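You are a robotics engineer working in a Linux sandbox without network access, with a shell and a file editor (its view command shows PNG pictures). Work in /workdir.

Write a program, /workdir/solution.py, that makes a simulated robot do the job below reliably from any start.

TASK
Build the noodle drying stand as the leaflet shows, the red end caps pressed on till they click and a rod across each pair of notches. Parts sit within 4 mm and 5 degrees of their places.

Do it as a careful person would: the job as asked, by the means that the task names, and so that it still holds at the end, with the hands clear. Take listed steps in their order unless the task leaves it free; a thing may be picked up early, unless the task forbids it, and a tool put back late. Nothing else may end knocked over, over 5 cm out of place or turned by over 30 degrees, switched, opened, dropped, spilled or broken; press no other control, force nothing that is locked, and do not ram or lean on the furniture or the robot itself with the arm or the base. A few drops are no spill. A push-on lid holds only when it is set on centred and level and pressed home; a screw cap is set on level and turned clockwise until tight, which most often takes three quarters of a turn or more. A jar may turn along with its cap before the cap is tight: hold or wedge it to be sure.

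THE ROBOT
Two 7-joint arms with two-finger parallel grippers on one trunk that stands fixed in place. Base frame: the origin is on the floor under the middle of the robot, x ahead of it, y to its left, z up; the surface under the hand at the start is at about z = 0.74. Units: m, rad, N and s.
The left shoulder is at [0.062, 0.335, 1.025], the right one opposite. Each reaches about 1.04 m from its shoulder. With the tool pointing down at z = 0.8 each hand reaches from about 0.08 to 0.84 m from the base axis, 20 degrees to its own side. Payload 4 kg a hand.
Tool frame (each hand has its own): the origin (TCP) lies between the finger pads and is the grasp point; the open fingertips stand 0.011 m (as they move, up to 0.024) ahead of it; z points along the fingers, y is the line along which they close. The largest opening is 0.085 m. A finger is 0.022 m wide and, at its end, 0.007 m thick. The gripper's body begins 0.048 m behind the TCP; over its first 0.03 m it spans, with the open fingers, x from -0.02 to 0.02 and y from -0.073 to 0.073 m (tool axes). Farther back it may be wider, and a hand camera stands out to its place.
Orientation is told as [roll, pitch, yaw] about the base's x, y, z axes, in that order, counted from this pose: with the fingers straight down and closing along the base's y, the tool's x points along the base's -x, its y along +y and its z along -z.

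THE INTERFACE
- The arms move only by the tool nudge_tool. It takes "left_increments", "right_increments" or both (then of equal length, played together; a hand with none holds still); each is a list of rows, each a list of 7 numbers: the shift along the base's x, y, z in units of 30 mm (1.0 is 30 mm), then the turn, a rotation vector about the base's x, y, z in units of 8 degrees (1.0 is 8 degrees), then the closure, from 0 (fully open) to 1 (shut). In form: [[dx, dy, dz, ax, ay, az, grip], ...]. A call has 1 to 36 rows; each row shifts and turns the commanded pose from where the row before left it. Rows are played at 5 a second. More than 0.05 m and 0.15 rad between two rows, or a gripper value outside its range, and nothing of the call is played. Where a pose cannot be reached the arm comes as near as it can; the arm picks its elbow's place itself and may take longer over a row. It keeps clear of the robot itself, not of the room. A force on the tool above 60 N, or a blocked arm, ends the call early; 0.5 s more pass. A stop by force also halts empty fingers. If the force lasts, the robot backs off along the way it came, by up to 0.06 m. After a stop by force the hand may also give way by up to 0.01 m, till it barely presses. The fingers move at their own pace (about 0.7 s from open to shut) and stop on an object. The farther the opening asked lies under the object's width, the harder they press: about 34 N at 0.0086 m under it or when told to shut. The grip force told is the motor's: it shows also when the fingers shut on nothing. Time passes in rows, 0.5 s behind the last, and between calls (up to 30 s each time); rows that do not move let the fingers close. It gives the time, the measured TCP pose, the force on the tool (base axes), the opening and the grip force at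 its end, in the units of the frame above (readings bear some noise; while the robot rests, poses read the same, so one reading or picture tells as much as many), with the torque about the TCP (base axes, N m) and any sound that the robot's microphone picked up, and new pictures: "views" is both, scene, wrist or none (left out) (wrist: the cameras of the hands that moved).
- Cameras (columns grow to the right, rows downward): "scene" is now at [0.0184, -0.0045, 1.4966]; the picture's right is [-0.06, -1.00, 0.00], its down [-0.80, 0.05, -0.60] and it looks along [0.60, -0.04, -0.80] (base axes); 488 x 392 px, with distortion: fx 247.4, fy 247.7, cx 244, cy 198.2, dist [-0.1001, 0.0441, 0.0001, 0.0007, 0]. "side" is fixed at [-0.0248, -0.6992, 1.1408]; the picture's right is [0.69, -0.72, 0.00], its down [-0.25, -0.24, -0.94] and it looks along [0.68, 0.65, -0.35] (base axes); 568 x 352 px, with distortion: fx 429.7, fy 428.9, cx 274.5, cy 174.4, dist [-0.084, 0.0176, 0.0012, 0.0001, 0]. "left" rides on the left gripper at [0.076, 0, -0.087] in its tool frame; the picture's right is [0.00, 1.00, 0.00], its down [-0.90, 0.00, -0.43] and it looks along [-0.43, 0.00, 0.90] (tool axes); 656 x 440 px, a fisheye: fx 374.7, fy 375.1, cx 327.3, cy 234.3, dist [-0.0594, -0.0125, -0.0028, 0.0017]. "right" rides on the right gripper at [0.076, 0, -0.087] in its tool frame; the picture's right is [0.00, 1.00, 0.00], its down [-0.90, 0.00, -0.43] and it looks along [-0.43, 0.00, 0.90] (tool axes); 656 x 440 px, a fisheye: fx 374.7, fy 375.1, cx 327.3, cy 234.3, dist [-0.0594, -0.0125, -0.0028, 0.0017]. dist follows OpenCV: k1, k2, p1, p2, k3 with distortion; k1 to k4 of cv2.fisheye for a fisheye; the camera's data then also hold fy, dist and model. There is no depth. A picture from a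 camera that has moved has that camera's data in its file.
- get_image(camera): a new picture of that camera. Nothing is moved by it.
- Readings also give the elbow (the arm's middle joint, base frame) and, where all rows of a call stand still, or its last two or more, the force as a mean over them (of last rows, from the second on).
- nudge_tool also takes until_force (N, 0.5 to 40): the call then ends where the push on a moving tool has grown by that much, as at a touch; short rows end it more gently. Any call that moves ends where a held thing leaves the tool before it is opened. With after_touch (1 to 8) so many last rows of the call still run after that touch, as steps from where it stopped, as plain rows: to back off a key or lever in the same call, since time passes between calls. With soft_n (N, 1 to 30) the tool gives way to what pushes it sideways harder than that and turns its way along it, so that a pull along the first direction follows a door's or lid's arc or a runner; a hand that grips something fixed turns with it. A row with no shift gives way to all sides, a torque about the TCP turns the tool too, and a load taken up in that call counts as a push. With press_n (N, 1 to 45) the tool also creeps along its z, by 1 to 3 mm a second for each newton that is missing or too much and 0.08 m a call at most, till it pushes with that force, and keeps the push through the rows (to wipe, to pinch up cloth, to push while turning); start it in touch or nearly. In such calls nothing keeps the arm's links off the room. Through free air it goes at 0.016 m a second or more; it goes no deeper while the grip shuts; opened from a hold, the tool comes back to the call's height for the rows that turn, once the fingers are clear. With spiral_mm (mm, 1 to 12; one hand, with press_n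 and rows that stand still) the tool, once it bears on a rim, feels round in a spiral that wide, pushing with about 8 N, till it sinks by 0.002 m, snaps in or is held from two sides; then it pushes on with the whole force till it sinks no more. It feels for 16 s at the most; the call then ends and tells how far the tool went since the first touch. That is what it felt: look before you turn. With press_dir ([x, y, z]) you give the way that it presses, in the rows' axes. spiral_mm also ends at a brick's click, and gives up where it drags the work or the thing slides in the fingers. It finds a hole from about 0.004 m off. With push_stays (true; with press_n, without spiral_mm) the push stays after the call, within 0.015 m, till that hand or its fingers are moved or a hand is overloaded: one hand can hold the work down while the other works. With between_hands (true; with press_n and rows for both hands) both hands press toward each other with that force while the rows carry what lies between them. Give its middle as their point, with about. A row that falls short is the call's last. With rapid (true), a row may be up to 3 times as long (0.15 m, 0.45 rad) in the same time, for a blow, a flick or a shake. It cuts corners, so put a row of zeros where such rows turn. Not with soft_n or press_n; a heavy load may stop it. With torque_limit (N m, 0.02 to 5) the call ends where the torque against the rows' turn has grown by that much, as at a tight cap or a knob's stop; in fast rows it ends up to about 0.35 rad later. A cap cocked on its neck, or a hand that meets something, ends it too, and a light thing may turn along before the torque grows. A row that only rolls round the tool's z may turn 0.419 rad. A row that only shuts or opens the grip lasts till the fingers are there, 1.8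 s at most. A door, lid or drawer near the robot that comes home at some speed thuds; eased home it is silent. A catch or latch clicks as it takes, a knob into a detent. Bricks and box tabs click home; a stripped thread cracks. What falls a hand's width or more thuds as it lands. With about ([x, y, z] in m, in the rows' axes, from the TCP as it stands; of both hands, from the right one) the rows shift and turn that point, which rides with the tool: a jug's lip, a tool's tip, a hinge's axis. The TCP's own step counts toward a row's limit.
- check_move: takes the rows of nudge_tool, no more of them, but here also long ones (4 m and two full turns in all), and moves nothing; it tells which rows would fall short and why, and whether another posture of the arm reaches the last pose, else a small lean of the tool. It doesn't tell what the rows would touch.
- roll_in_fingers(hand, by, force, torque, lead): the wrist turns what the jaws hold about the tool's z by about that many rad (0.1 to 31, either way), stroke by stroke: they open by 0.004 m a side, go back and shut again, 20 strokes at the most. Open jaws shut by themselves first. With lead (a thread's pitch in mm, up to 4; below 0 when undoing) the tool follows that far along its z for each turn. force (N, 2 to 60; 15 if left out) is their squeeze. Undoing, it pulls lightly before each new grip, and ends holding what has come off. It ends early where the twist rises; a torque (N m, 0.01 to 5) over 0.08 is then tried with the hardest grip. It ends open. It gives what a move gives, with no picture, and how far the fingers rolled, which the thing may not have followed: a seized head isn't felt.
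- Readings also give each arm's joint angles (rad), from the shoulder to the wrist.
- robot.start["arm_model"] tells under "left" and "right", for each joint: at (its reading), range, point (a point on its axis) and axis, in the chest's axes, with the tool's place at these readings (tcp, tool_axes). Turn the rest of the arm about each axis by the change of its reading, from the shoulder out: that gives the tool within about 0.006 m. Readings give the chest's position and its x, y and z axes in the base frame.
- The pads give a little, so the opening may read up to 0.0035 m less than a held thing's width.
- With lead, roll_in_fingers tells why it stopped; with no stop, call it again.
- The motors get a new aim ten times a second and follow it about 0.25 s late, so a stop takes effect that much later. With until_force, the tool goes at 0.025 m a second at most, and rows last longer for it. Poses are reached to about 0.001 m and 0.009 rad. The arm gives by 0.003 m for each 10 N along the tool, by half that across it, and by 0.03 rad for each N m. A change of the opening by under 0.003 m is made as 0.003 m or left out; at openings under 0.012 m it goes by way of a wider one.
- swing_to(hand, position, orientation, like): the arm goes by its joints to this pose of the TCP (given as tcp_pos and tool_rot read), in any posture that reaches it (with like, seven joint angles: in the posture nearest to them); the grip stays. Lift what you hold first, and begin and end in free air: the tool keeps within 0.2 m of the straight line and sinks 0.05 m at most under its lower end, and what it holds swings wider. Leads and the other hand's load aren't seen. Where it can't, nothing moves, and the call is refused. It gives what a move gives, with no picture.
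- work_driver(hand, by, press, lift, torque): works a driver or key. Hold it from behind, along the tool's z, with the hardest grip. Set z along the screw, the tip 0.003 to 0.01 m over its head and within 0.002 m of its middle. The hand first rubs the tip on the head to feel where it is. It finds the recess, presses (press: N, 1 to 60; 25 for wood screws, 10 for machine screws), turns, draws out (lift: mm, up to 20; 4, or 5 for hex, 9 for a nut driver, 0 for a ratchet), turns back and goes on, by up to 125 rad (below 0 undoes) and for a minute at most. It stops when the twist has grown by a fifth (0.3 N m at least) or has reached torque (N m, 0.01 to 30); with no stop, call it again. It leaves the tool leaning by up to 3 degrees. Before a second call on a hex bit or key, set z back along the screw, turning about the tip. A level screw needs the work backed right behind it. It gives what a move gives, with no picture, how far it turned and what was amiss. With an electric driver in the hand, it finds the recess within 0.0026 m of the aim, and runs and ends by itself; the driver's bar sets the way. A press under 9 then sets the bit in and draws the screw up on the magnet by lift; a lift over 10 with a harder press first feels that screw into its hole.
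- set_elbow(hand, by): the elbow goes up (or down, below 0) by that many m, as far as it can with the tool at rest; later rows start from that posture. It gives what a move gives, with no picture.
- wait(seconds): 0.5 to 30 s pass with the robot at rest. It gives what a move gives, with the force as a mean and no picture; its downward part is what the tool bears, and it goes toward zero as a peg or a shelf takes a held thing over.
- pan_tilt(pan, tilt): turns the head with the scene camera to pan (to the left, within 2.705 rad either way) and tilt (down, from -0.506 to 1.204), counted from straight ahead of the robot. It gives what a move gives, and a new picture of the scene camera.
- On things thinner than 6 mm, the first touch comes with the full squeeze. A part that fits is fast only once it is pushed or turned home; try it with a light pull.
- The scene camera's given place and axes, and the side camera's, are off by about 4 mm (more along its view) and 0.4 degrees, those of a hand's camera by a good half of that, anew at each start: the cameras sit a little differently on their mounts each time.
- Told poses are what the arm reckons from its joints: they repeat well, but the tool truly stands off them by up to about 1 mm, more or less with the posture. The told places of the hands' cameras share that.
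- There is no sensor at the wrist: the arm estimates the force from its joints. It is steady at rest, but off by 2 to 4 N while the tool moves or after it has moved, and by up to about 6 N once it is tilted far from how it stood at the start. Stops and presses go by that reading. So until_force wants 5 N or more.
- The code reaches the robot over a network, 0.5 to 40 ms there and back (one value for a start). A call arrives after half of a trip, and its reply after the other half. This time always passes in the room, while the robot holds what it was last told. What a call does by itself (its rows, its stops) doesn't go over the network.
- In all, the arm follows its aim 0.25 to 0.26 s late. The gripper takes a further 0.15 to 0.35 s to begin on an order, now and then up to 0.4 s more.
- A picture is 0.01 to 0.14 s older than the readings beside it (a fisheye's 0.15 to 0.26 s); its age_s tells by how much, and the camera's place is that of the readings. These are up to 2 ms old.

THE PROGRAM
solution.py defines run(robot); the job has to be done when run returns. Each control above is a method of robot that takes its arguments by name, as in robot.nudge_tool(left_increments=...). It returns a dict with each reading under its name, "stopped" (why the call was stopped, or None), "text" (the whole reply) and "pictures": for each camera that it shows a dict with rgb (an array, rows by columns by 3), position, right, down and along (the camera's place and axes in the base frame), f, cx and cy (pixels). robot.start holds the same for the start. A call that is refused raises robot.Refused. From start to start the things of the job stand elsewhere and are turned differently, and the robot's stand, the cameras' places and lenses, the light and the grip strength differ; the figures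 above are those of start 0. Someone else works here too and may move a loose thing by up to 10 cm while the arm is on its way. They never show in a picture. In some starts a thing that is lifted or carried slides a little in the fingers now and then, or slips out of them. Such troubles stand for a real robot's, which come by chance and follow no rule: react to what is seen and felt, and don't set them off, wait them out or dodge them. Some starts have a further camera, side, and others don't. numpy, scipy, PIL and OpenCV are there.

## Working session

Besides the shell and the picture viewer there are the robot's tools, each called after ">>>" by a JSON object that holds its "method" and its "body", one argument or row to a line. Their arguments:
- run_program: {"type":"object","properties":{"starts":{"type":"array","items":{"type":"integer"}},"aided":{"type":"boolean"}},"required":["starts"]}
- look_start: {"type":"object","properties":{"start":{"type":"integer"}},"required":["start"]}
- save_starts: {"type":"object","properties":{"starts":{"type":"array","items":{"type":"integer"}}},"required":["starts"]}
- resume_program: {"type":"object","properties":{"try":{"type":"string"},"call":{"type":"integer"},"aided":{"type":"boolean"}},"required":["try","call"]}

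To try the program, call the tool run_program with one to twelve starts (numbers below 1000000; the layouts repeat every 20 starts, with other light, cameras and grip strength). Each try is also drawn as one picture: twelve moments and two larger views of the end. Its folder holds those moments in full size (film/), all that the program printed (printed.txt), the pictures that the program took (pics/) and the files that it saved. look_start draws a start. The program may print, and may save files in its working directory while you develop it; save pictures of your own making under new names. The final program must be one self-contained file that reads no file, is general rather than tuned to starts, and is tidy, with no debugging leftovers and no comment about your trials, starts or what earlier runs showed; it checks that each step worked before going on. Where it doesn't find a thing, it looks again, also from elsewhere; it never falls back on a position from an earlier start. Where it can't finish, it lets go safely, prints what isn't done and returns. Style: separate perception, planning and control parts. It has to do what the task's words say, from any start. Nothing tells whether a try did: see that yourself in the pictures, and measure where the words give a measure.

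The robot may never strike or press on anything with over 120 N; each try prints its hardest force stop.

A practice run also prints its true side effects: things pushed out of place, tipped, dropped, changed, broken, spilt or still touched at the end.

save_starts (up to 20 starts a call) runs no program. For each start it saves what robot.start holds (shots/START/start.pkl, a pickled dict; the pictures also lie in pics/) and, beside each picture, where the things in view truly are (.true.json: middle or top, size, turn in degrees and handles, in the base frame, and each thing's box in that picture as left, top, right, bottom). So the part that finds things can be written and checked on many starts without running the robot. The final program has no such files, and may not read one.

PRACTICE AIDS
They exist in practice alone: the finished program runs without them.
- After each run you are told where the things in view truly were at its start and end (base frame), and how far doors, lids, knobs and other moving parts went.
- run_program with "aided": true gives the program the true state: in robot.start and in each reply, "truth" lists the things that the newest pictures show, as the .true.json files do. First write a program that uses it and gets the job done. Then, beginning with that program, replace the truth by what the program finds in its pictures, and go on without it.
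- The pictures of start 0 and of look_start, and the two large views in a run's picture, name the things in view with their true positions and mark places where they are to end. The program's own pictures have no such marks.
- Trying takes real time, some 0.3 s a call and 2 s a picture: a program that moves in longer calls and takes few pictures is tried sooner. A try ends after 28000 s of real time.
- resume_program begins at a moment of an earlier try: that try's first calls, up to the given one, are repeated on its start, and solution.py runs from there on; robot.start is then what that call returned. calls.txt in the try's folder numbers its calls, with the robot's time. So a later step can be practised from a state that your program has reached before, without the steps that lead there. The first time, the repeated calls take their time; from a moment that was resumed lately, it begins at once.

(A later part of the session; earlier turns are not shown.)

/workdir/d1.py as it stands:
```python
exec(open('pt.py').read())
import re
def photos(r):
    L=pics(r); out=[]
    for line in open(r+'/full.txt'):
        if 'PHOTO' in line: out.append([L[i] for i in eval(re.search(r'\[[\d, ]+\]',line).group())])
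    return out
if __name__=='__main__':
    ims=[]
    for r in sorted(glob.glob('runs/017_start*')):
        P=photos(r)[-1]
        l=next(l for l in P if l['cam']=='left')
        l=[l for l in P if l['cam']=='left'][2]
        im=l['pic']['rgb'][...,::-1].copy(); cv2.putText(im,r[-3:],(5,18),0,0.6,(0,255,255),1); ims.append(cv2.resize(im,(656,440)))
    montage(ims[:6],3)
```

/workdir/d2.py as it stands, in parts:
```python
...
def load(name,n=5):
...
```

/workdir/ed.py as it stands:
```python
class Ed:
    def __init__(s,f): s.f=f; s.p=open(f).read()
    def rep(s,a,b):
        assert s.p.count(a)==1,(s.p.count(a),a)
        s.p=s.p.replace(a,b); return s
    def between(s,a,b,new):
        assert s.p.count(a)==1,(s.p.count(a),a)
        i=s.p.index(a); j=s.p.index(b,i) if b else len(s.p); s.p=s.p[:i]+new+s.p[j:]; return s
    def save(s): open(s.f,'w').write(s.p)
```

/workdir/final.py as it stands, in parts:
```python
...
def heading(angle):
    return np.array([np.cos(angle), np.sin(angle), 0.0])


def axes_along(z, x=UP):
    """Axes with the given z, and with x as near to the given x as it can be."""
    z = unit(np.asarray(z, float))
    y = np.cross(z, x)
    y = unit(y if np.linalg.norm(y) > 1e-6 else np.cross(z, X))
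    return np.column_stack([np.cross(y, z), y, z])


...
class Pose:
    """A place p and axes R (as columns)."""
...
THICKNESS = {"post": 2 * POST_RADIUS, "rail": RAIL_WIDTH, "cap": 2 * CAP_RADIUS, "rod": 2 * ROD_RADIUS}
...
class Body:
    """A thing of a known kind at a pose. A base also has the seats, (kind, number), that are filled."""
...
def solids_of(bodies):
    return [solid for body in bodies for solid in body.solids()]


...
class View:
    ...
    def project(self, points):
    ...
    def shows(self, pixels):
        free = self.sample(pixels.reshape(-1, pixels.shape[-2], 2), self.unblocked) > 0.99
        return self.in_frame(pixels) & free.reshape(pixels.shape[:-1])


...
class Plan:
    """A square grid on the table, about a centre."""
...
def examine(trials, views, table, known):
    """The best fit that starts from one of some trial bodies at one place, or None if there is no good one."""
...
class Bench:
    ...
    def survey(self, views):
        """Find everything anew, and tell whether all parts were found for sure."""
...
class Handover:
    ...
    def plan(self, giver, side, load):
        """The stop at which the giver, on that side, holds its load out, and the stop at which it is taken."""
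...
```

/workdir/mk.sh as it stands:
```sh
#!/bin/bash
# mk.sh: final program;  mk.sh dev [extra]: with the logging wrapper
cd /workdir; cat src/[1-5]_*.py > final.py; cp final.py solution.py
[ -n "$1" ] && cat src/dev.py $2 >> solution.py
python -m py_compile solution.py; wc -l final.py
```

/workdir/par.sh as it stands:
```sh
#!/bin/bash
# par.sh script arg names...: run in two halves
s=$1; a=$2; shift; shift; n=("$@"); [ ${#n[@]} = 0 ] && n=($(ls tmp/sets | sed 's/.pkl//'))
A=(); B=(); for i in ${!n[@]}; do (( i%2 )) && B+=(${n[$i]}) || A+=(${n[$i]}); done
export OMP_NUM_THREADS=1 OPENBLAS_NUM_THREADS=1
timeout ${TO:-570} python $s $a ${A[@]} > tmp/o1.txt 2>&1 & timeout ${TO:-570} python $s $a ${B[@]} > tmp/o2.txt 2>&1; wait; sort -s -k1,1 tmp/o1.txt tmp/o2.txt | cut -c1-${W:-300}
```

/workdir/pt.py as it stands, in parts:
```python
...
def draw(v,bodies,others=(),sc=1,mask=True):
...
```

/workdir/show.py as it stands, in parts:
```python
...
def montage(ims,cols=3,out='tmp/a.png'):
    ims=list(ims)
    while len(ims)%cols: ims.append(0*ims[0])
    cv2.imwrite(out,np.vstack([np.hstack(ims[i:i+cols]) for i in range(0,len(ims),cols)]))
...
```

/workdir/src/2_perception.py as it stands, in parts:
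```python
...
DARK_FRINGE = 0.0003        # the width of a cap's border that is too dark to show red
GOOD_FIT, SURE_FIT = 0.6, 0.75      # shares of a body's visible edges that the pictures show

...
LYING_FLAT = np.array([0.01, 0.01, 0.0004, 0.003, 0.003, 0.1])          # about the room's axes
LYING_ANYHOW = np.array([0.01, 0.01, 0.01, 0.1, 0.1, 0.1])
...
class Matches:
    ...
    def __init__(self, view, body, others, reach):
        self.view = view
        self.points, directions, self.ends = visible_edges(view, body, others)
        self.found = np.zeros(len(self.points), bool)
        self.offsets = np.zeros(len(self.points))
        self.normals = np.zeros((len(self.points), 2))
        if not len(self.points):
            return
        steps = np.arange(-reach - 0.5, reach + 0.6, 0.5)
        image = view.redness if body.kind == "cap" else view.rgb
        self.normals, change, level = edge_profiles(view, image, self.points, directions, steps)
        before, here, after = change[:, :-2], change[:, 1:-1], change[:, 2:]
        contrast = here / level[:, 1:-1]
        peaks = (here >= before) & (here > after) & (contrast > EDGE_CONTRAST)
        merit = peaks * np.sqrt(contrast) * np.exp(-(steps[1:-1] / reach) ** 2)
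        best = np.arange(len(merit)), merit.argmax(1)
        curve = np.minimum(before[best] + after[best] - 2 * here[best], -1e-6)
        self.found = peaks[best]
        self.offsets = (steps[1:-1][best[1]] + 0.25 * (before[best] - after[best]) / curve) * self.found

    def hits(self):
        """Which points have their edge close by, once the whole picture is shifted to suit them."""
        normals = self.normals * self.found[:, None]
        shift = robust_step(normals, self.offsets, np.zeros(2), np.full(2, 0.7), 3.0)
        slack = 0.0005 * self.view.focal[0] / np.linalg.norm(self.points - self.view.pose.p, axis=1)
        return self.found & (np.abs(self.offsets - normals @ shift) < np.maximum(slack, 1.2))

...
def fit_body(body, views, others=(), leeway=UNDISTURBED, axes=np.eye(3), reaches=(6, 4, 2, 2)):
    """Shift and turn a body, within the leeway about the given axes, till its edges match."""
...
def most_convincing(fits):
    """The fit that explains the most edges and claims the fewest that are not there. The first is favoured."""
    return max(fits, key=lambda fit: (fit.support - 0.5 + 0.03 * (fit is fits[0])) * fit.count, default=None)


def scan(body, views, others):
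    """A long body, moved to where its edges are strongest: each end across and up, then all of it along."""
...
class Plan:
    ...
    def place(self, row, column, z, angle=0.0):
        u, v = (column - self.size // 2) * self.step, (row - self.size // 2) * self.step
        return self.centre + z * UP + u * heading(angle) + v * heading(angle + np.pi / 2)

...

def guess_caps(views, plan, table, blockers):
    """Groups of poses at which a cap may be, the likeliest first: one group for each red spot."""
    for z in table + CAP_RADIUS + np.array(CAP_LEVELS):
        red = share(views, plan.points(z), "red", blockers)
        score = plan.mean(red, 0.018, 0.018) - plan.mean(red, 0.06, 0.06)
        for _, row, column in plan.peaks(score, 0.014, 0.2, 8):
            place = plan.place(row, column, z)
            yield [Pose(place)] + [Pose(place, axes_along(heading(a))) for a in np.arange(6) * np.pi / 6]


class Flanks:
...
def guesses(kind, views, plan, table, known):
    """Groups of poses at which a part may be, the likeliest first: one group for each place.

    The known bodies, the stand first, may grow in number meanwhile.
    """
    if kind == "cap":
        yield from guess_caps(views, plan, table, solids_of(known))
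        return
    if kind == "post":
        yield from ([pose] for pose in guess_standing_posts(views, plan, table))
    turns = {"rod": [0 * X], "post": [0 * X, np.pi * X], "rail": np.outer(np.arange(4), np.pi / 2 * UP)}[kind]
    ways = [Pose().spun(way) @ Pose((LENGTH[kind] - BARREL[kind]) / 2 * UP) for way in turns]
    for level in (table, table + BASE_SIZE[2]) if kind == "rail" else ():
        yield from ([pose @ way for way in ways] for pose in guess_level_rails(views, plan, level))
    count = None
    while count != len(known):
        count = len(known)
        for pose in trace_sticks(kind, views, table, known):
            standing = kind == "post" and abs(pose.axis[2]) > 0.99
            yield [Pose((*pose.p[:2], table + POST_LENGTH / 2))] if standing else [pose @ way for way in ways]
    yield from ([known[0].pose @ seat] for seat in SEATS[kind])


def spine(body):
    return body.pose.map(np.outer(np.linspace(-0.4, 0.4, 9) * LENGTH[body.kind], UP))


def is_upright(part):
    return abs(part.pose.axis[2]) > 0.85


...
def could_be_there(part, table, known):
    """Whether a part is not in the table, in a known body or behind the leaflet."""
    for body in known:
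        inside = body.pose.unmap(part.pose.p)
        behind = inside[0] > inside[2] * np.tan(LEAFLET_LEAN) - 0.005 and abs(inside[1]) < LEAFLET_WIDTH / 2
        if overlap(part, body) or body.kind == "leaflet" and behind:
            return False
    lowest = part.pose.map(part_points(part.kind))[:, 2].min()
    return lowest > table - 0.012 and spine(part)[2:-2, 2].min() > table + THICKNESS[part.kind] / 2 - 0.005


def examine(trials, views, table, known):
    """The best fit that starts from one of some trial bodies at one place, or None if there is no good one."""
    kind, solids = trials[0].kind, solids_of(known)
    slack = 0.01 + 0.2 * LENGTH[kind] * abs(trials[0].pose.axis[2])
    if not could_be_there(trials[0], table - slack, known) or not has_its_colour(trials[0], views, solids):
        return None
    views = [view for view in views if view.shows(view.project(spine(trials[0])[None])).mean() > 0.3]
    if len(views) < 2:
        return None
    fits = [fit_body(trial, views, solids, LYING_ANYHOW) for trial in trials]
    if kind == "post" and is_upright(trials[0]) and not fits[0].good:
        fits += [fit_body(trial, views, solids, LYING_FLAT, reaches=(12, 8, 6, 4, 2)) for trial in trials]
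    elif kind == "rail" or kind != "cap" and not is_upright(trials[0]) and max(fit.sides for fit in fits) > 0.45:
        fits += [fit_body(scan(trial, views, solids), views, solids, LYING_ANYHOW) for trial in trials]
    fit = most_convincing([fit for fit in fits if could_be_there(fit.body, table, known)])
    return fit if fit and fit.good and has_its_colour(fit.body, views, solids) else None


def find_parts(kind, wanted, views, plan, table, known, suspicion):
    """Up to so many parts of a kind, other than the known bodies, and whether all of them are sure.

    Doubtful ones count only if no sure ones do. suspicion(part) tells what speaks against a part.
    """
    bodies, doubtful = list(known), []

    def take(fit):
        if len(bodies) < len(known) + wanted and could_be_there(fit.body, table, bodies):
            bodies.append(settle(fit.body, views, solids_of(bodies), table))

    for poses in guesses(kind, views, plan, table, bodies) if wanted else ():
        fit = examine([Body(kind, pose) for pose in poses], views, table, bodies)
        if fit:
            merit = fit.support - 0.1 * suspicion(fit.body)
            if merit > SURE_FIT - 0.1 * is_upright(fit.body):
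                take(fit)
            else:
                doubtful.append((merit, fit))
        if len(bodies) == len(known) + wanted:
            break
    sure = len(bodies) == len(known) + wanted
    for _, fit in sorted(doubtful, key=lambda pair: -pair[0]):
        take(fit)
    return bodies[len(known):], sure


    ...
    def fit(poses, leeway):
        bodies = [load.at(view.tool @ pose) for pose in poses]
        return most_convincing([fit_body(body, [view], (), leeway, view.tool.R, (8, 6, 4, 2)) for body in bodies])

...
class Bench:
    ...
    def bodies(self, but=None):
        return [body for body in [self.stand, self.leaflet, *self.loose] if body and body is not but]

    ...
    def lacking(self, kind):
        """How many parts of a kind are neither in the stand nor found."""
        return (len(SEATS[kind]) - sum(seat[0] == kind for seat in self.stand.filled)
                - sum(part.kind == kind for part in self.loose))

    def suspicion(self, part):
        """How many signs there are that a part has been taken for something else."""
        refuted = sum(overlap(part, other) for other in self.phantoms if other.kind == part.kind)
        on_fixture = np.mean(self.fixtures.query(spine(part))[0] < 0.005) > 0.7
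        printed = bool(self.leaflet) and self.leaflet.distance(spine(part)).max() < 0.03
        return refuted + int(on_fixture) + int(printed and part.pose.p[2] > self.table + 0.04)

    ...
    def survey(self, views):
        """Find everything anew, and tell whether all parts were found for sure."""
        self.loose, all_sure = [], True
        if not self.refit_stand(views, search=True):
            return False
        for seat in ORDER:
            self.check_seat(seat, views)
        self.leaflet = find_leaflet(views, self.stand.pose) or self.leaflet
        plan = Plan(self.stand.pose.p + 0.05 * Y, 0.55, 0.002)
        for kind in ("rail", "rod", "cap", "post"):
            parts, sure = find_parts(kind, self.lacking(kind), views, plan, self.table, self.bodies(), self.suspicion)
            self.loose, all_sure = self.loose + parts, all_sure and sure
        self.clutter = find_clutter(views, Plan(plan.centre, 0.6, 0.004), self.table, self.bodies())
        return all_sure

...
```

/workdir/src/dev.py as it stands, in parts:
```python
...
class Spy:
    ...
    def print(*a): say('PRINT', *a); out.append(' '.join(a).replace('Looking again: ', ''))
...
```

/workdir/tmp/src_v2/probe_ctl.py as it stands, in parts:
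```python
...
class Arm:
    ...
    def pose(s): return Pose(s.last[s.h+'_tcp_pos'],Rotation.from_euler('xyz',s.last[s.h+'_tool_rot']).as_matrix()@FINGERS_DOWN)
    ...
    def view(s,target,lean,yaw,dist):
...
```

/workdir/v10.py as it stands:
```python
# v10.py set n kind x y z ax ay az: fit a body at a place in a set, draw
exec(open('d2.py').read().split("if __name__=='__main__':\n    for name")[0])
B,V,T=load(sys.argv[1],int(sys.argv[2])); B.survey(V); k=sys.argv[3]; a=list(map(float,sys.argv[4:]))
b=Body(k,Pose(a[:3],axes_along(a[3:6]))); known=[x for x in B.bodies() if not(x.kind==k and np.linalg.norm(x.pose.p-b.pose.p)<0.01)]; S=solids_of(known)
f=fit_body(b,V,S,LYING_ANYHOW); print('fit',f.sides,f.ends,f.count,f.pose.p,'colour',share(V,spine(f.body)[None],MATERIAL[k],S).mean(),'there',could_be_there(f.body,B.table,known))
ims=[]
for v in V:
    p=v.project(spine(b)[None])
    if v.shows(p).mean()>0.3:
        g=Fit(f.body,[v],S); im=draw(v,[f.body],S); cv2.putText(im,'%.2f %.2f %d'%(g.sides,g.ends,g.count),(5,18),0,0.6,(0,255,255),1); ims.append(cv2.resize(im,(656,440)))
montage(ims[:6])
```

View /workdir/tmp/a.png

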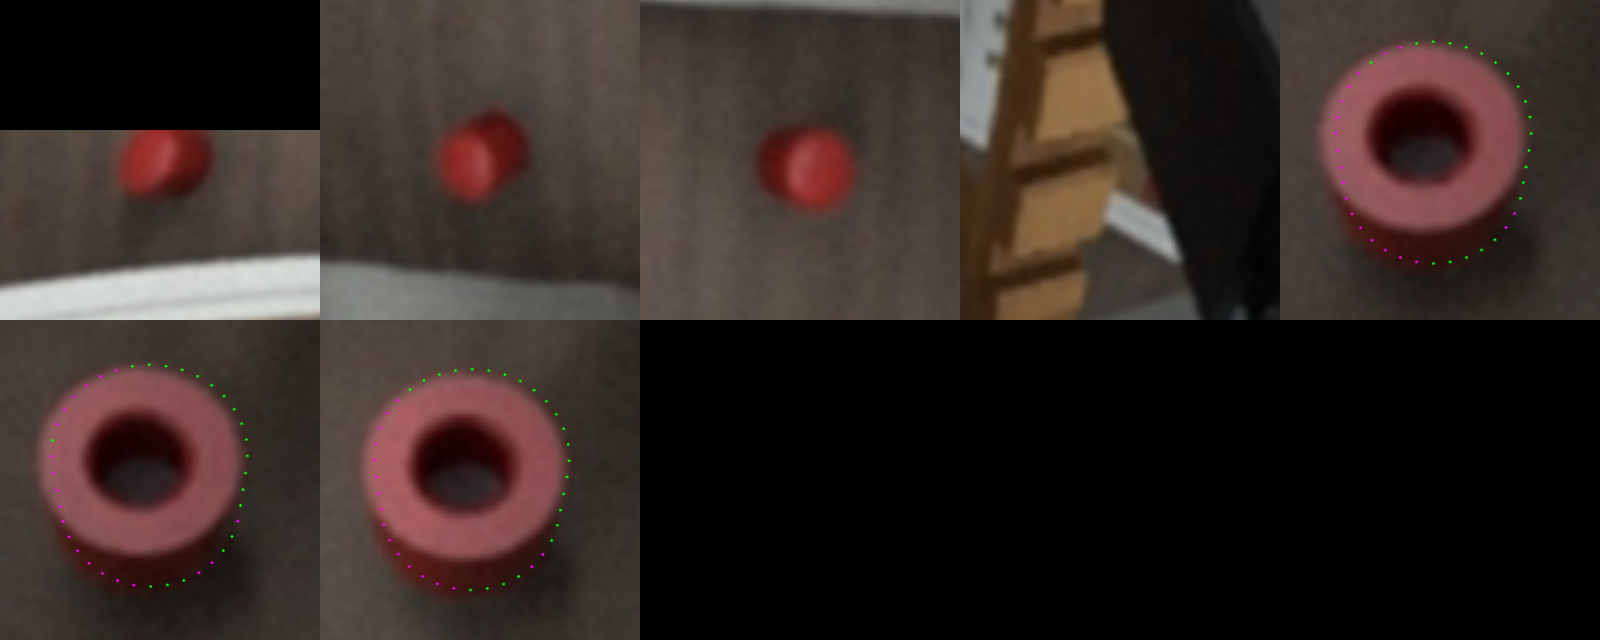

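```bash
cd /workdir; cat > e1.py <<'E'
from ed import Ed
Ed('src/2_perception.py').rep('''        self.view = view
        self.points, directions''','''        self.view, self.slack = view, 0.0008 if body.kind == "cap" else 0.0005
        self.points, directions''').rep('slack = 0.0005 * self.view.focal[0]','slack = self.slack * self.view.focal[0]').rep(
'''def guess_caps(views, plan, table, blockers):''','''def cap_poses(place):
    """A cap standing at a place, and lying there in any direction."""
    return [Pose(place)] + [Pose(place, axes_along(heading(angle))) for angle in np.arange(6) * np.pi / 6]


def guess_caps(views, plan, table, blockers):''').rep('''            place = plan.place(row, column, z)
            yield [Pose(place)] + [Pose(place, axes_along(heading(a))) for a in np.arange(6) * np.pi / 6]
''','''            yield cap_poses(plan.place(row, column, z))
''').between('''    if kind == "post" and is_upright(trials[0]) and not fits[0].good:''','''    fit = most_convincing([fit for fit in fits if could''','''    if kind == "cap":
        poses = cap_poses(most_convincing(fits).pose.p)
        fits = [fit_body(Body(kind, pose), views, solids, LYING_ANYHOW) for pose in poses]
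    elif kind == "post" and is_upright(trials[0]):
        if not fits[0].good:
            fits += [fit_body(trial, views, solids, LYING_FLAT, reaches=WIDE_REACHES) for trial in trials]
    elif kind == "rail" or max(fit.sides for fit in fits) > 0.45 and not is_upright(trials[0]):
        fits += [fit_body(scan(trial, views, solids), views, solids, LYING_ANYHOW) for trial in trials]
''').rep('''def find_parts(kind, wanted, views, plan, table, known, suspicion):
    """Up to so many parts of a kind, other than the known bodies, and whether all of them are sure.

    Doubtful ones count only if no sure ones do. suspicion(part) tells what speaks against a part.
    """
''','''def find_parts(kind, wanted, views, plan, table, known, last_seen, suspicion):
    """Up to so many parts of a kind, other than the known bodies, and whether all of them are sure.

    They are sought first where parts were last seen. Doubtful ones count only if no sure ones do.
    suspicion(part) tells what speaks against a part.
    """
''').rep('''    for poses in guesses(kind, views, plan, table, bodies) if wanted else ():
''','''    places = [[part.pose] for part in last_seen if part.kind == kind]
    for poses in itertools.chain(places, guesses(kind, views, plan, table, bodies)) if wanted else ():
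''').rep('''        self.loose, all_sure = [], True
''','''        last_seen, self.loose, all_sure = self.loose, [], True
''').rep('''            parts, sure = find_parts(kind, self.lacking(kind), views, plan, self.table, self.bodies(), self.suspicion)
''','''            parts, sure = find_parts(kind, self.lacking(kind), views, plan, self.table, self.bodies(),
                                     last_seen, self.suspicion)
''').rep('''GOOD_FIT, SURE_FIT''','''WIDE_REACHES = (12, 8, 6, 4, 2)     # pixels within which edges are sought, round by round, from a rough pose
GOOD_FIT, SURE_FIT''').save()
import re
for f in ('src/2_perception.py','src/5_job.py'):
    s=open(f).read(); open(f,'w').write(s.replace('reaches=(12, 8, 6, 4, 2)','reaches=WIDE_REACHES'))
E
python e1.py; sed -i 's/t=time.time(); ok=B.survey(V); print(name,"" if ok else "UNSURE",'"'"'%.0fs'"'"'%(time.time()-t),report(B,T),flush=True)/t=time.time(); ok=B.survey(V); r=report(B,T); t1=time.time(); ok2=B.survey(V); r2=report(B,T); print(name,"" if ok else "UNSURE","%.0fs %.0fs"%(t1-t,time.time()-t1),r,"" if (ok,r)==(ok2,r2) else "\\n"+name+" AGAIN %s "%ok2+r2,flush=True)/' d2.py; W=230 ./par.sh d2.py 5 f5a f5b f5c f5d f5e f5f f14a n103_0 n100_0 n105_0 n107_0 d311a d311c d313a d306c d306a d302a e401a e409a e412a d300b d317a n6_14 d309a
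```

```text
d300b UNSURE 9s 5s filled 5 lack [0, 0, 0, 0] 
d302a UNSURE 11s 6s filled 2 lack [0, 0, 1, 0] off post[0.708, -0.287, 0.832] 3.6mm t0/0 
d306a  14s 4s filled 0 lack [0, 0, 0, 0] off rail[0.38, -0.159, 0.78] 0.4mm t179/0 
d306c UNSURE 21s 14s filled 0 lack [0, 0, 0, 0] off cap[0.45, -0.26, 0.781] 2.1mm t89/0 
d306c AGAIN True filled 0 lack [0, 0, 0, 0]
d309a UNSURE 24s 13s filled 0 lack [0, 0, 0, 0] 
d311a UNSURE 6s 5s filled 6 lack [0, 0, 2, 0] MISS cap[0.486, 0.173, 0.926] t0 MISS cap[0.558, 0.033, 0.781] t90 
d311c UNSURE 8s 6s filled 6 lack [0, 0, 2, 0] off rod[0.484, 0.321, 0.762] 4.1mm t89/90 MISS cap[0.486, 0.173, 0.926] t0 MISS cap[0.558, 0.033, 0.781] t90 
d313a  6s 3s filled 6 lack [0, 0, 0, 0] 
d317a UNSURE 14s 9s filled 3 lack [0, 0, 0, 0] MISS post[0.534, -0.207, 0.778] t90 FALSE post[0.374, 0.141, 0.753] 
e401a UNSURE 15s 11s filled 0 lack [0, 0, 1, 0] off post[0.527, -0.229, 0.765] 4.2mm t102/103 MISS cap[0.55, -0.22, 0.751] t0 
e409a UNSURE 15s 11s filled 3 lack [0, 0, 0, 0] 
e412a UNSURE 12s 8s filled 2 lack [0, 0, 0, 0] MISS post[0.327, -1.034, 0.008] t90 FALSE post[0.622, -0.196, 0.826] 
e412a AGAIN False filled 2 lack [0, 0, 0, 0] MISS post[0.327, -1.034, 0.008] t90 FALSE post[0.623, -0.196, 0.826]
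f14a UNSURE 11s 7s filled 0 lack [0, 0, 1, 0] MISS cap[0.513, -0.332, 0.751] t0 
f5a  5s 3s filled 6 lack [0, 0, 0, 0] off cap[0.632, -0.24, 0.751] 2.1mm t90/0 
f5b  4s 3s filled 9 lack [0, 0, 0, 0] off cap[0.632, -0.24, 0.751] 2.1mm t90/0 
f5c  4s 3s filled 9 lack [0, 0, 0, 0] 
f5d  4s 2s filled 9 lack [0, 0, 0, 0] 
f5e  4s 3s filled 9 lack [0, 0, 0, 0] 
f5f  4s 3s filled 9 lack [0, 0, 0, 0] 
n100_0  8s 4s filled 0 lack [0, 0, 0, 0] 
n103_0 UNSURE 12s 8s filled 0 lack [0, 0, 0, 0] off cap[0.538, -0.342, 0.751] 1.3mm t90/0 
n105_0  8s 4s filled 0 lack [0, 0, 0, 0] 
n107_0 UNSURE 11s 7s filled 0 lack [0, 0, 1, 0] MISS cap[0.562, -0.427, 0.751] t0 
n6_14 UNSURE 16s 12s filled 3 lack [0, 0, 0, 0] 
```

```bash
cd /workdir; cat > e1.py <<'E'
from ed import Ed
Ed('src/2_perception.py').rep('spine(part)[2:-2, 2].min() > table + THICKNESS','part.pose.p[2] > table + THICKNESS').save()
E
python e1.py; W=230 ./par.sh d2.py 5 f5a f5b f5c f5d f5e f5f f14a n103_0 n100_0 n105_0 n107_0 d311a d311c d313a d306c d306a d302a e401a e409a e412a d300b d317a n6_14 d309a
```

```text
d300b UNSURE 9s 4s filled 5 lack [0, 0, 0, 0] 
d302a UNSURE 11s 6s filled 2 lack [0, 0, 1, 0] off post[0.708, -0.287, 0.832] 3.6mm t0/0 
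d306a  14s 4s filled 0 lack [0, 0, 0, 0] off rail[0.38, -0.159, 0.78] 0.4mm t179/0 
d306c UNSURE 20s 13s filled 0 lack [0, 0, 0, 0] off cap[0.45, -0.26, 0.781] 2.1mm t89/0 
d306c AGAIN True filled 0 lack [0, 0, 0, 0]
d309a UNSURE 25s 13s filled 0 lack [0, 0, 0, 0] 
d311a UNSURE 6s 5s filled 6 lack [0, 0, 2, 0] MISS cap[0.486, 0.173, 0.926] t0 MISS cap[0.558, 0.033, 0.781] t90 
d311c UNSURE 7s 5s filled 6 lack [0, 0, 2, 0] off rod[0.484, 0.321, 0.762] 4.1mm t89/90 MISS cap[0.486, 0.173, 0.926] t0 MISS cap[0.558, 0.033, 0.781] t90 
d313a  5s 3s filled 6 lack [0, 0, 0, 0] 
d317a UNSURE 14s 9s filled 3 lack [0, 0, 0, 0] MISS post[0.534, -0.207, 0.778] t90 FALSE post[0.374, 0.141, 0.753] 
e401a UNSURE 15s 11s filled 0 lack [0, 0, 1, 0] off post[0.527, -0.229, 0.765] 4.2mm t102/103 MISS cap[0.55, -0.22, 0.751] t0 
e409a UNSURE 14s 11s filled 3 lack [0, 0, 0, 0] 
e412a UNSURE 11s 7s filled 2 lack [0, 0, 0, 0] MISS post[0.327, -1.034, 0.008] t90 FALSE post[0.622, -0.196, 0.826] 
e412a AGAIN False filled 2 lack [0, 0, 0, 0] MISS post[0.327, -1.034, 0.008] t90 FALSE post[0.623, -0.196, 0.826]
f14a UNSURE 11s 7s filled 0 lack [0, 0, 1, 0] MISS cap[0.513, -0.332, 0.751] t0 
f5a  5s 3s filled 6 lack [0, 0, 0, 0] 
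f5b  4s 3s filled 9 lack [0, 0, 0, 0] 
f5c  4s 3s filled 9 lack [0, 0, 0, 0] 
f5d  4s 2s filled 9 lack [0, 0, 0, 0] 
f5e  4s 3s filled 9 lack [0, 0, 0, 0] 
f5f  4s 3s filled 9 lack [0, 0, 0, 0] 
n100_0  8s 4s filled 0 lack [0, 0, 0, 0] 
n103_0  9s 4s filled 0 lack [0, 0, 0, 0] 
n105_0  8s 4s filled 0 lack [0, 0, 0, 0] 
n107_0 UNSURE 11s 7s filled 0 lack [0, 0, 1, 0] MISS cap[0.562, -0.427, 0.751] t0 
n6_14 UNSURE 16s 12s filled 3 lack [0, 0, 0, 0] 
```

```bash
cd /workdir; python v10.py e401a 5 cap 0.55 -0.22 0.751 0 0 1;  python v10.py f14a 12 cap 0.513 -0.332 0.751 0 0 1; python v10.py n107_0 5 cap 0.562 -0.427 0.751 0 0 1; cat > t11.py <<'E'
exec(open('d2.py').read().split("if __name__=='__main__':\n    for name")[0])
ims=[]
for name,n,p in (('e401a',5,(0.55,-0.22,0.751)),('f14a',12,(0.513,-0.332,0.751)),('n107_0',5,(0.562,-0.427,0.751))):
    B,V,T=load(name,n); B.survey(V); p=np.array(p); plan = Plan(B.stand.pose.p + 0.05 * Y, 0.55, 0.002)
    known=[b for b in B.bodies() if b.kind not in('cap','post')]
    for g in guess_caps(V,plan,B.table,solids_of(known)):
        if np.linalg.norm((g[0].p-p)[:2])<0.03:
            f=examine([Body('cap',q) for q in g],V,B.table,known); print(name,np.round(g[0].p-p,3),f and (round(f.support,2),np.round(f.pose.p-p,3)))
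    row=[]
    for v in V:
        c=v.project(p)
        if v.shows(c[None,None]).all():
            im=draw(v,[Body('cap',Pose(p))],solids_of(known),3,False); x,y=(c*3).astype(int); im=cv2.copyMakeBorder(im,100,100,100,100,0); row.append(im[y:y+200,x:x+200])
    ims+=(row+[0*row[0]]*9)[:9]
montage(ims,9)
E
python t11.py
```

```text
fit 0.8823529411764706 0.8963414634146342 163 [ 0.55062203 -0.21948443  0.75321697] colour 0.68793404 there True
fit 0.8502994011976048 0.8609467455621301 332 [ 0.51305215 -0.33233725  0.75374597] colour 0.91113144 there True
fit 0.7362637362637363 0.7688172043010753 180 [ 0.56152692 -0.42763654  0.75269173] colour 0.6828216 there True
e401a [ 0.003 -0.003 -0.   ] None
e401a [ 0.005 -0.003  0.03 ] None
e401a [ 0.003 -0.001  0.015] None
f14a [ 0.001 -0.003 -0.   ] None
f14a [-0.001 -0.001  0.03 ] None
f14a [0.001 0.001 0.015] None
n107_0 [-0.001 -0.004 -0.   ] None
n107_0 [-0.005  0.006  0.03 ] None
n107_0 [-0.003  0.002  0.015] None
```

View /workdir/tmp/a.png

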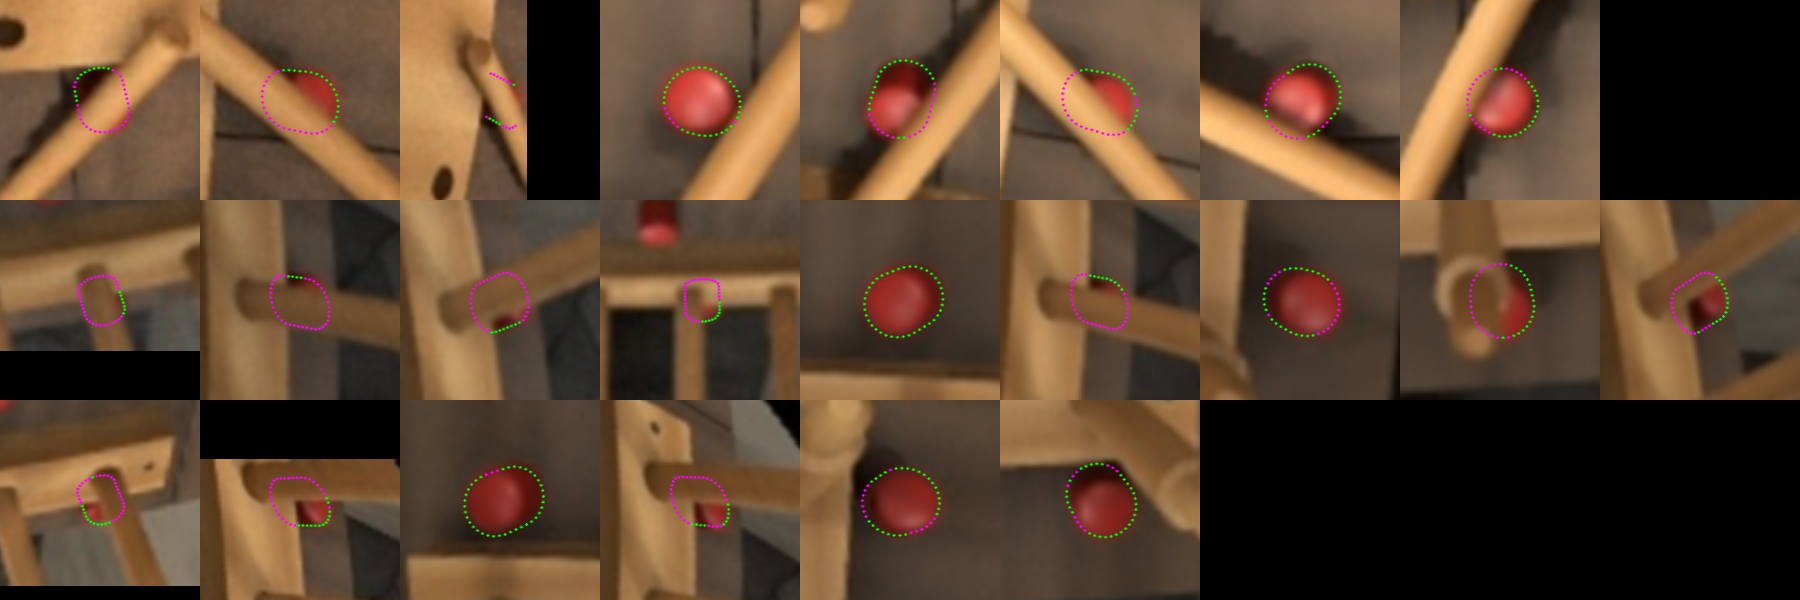

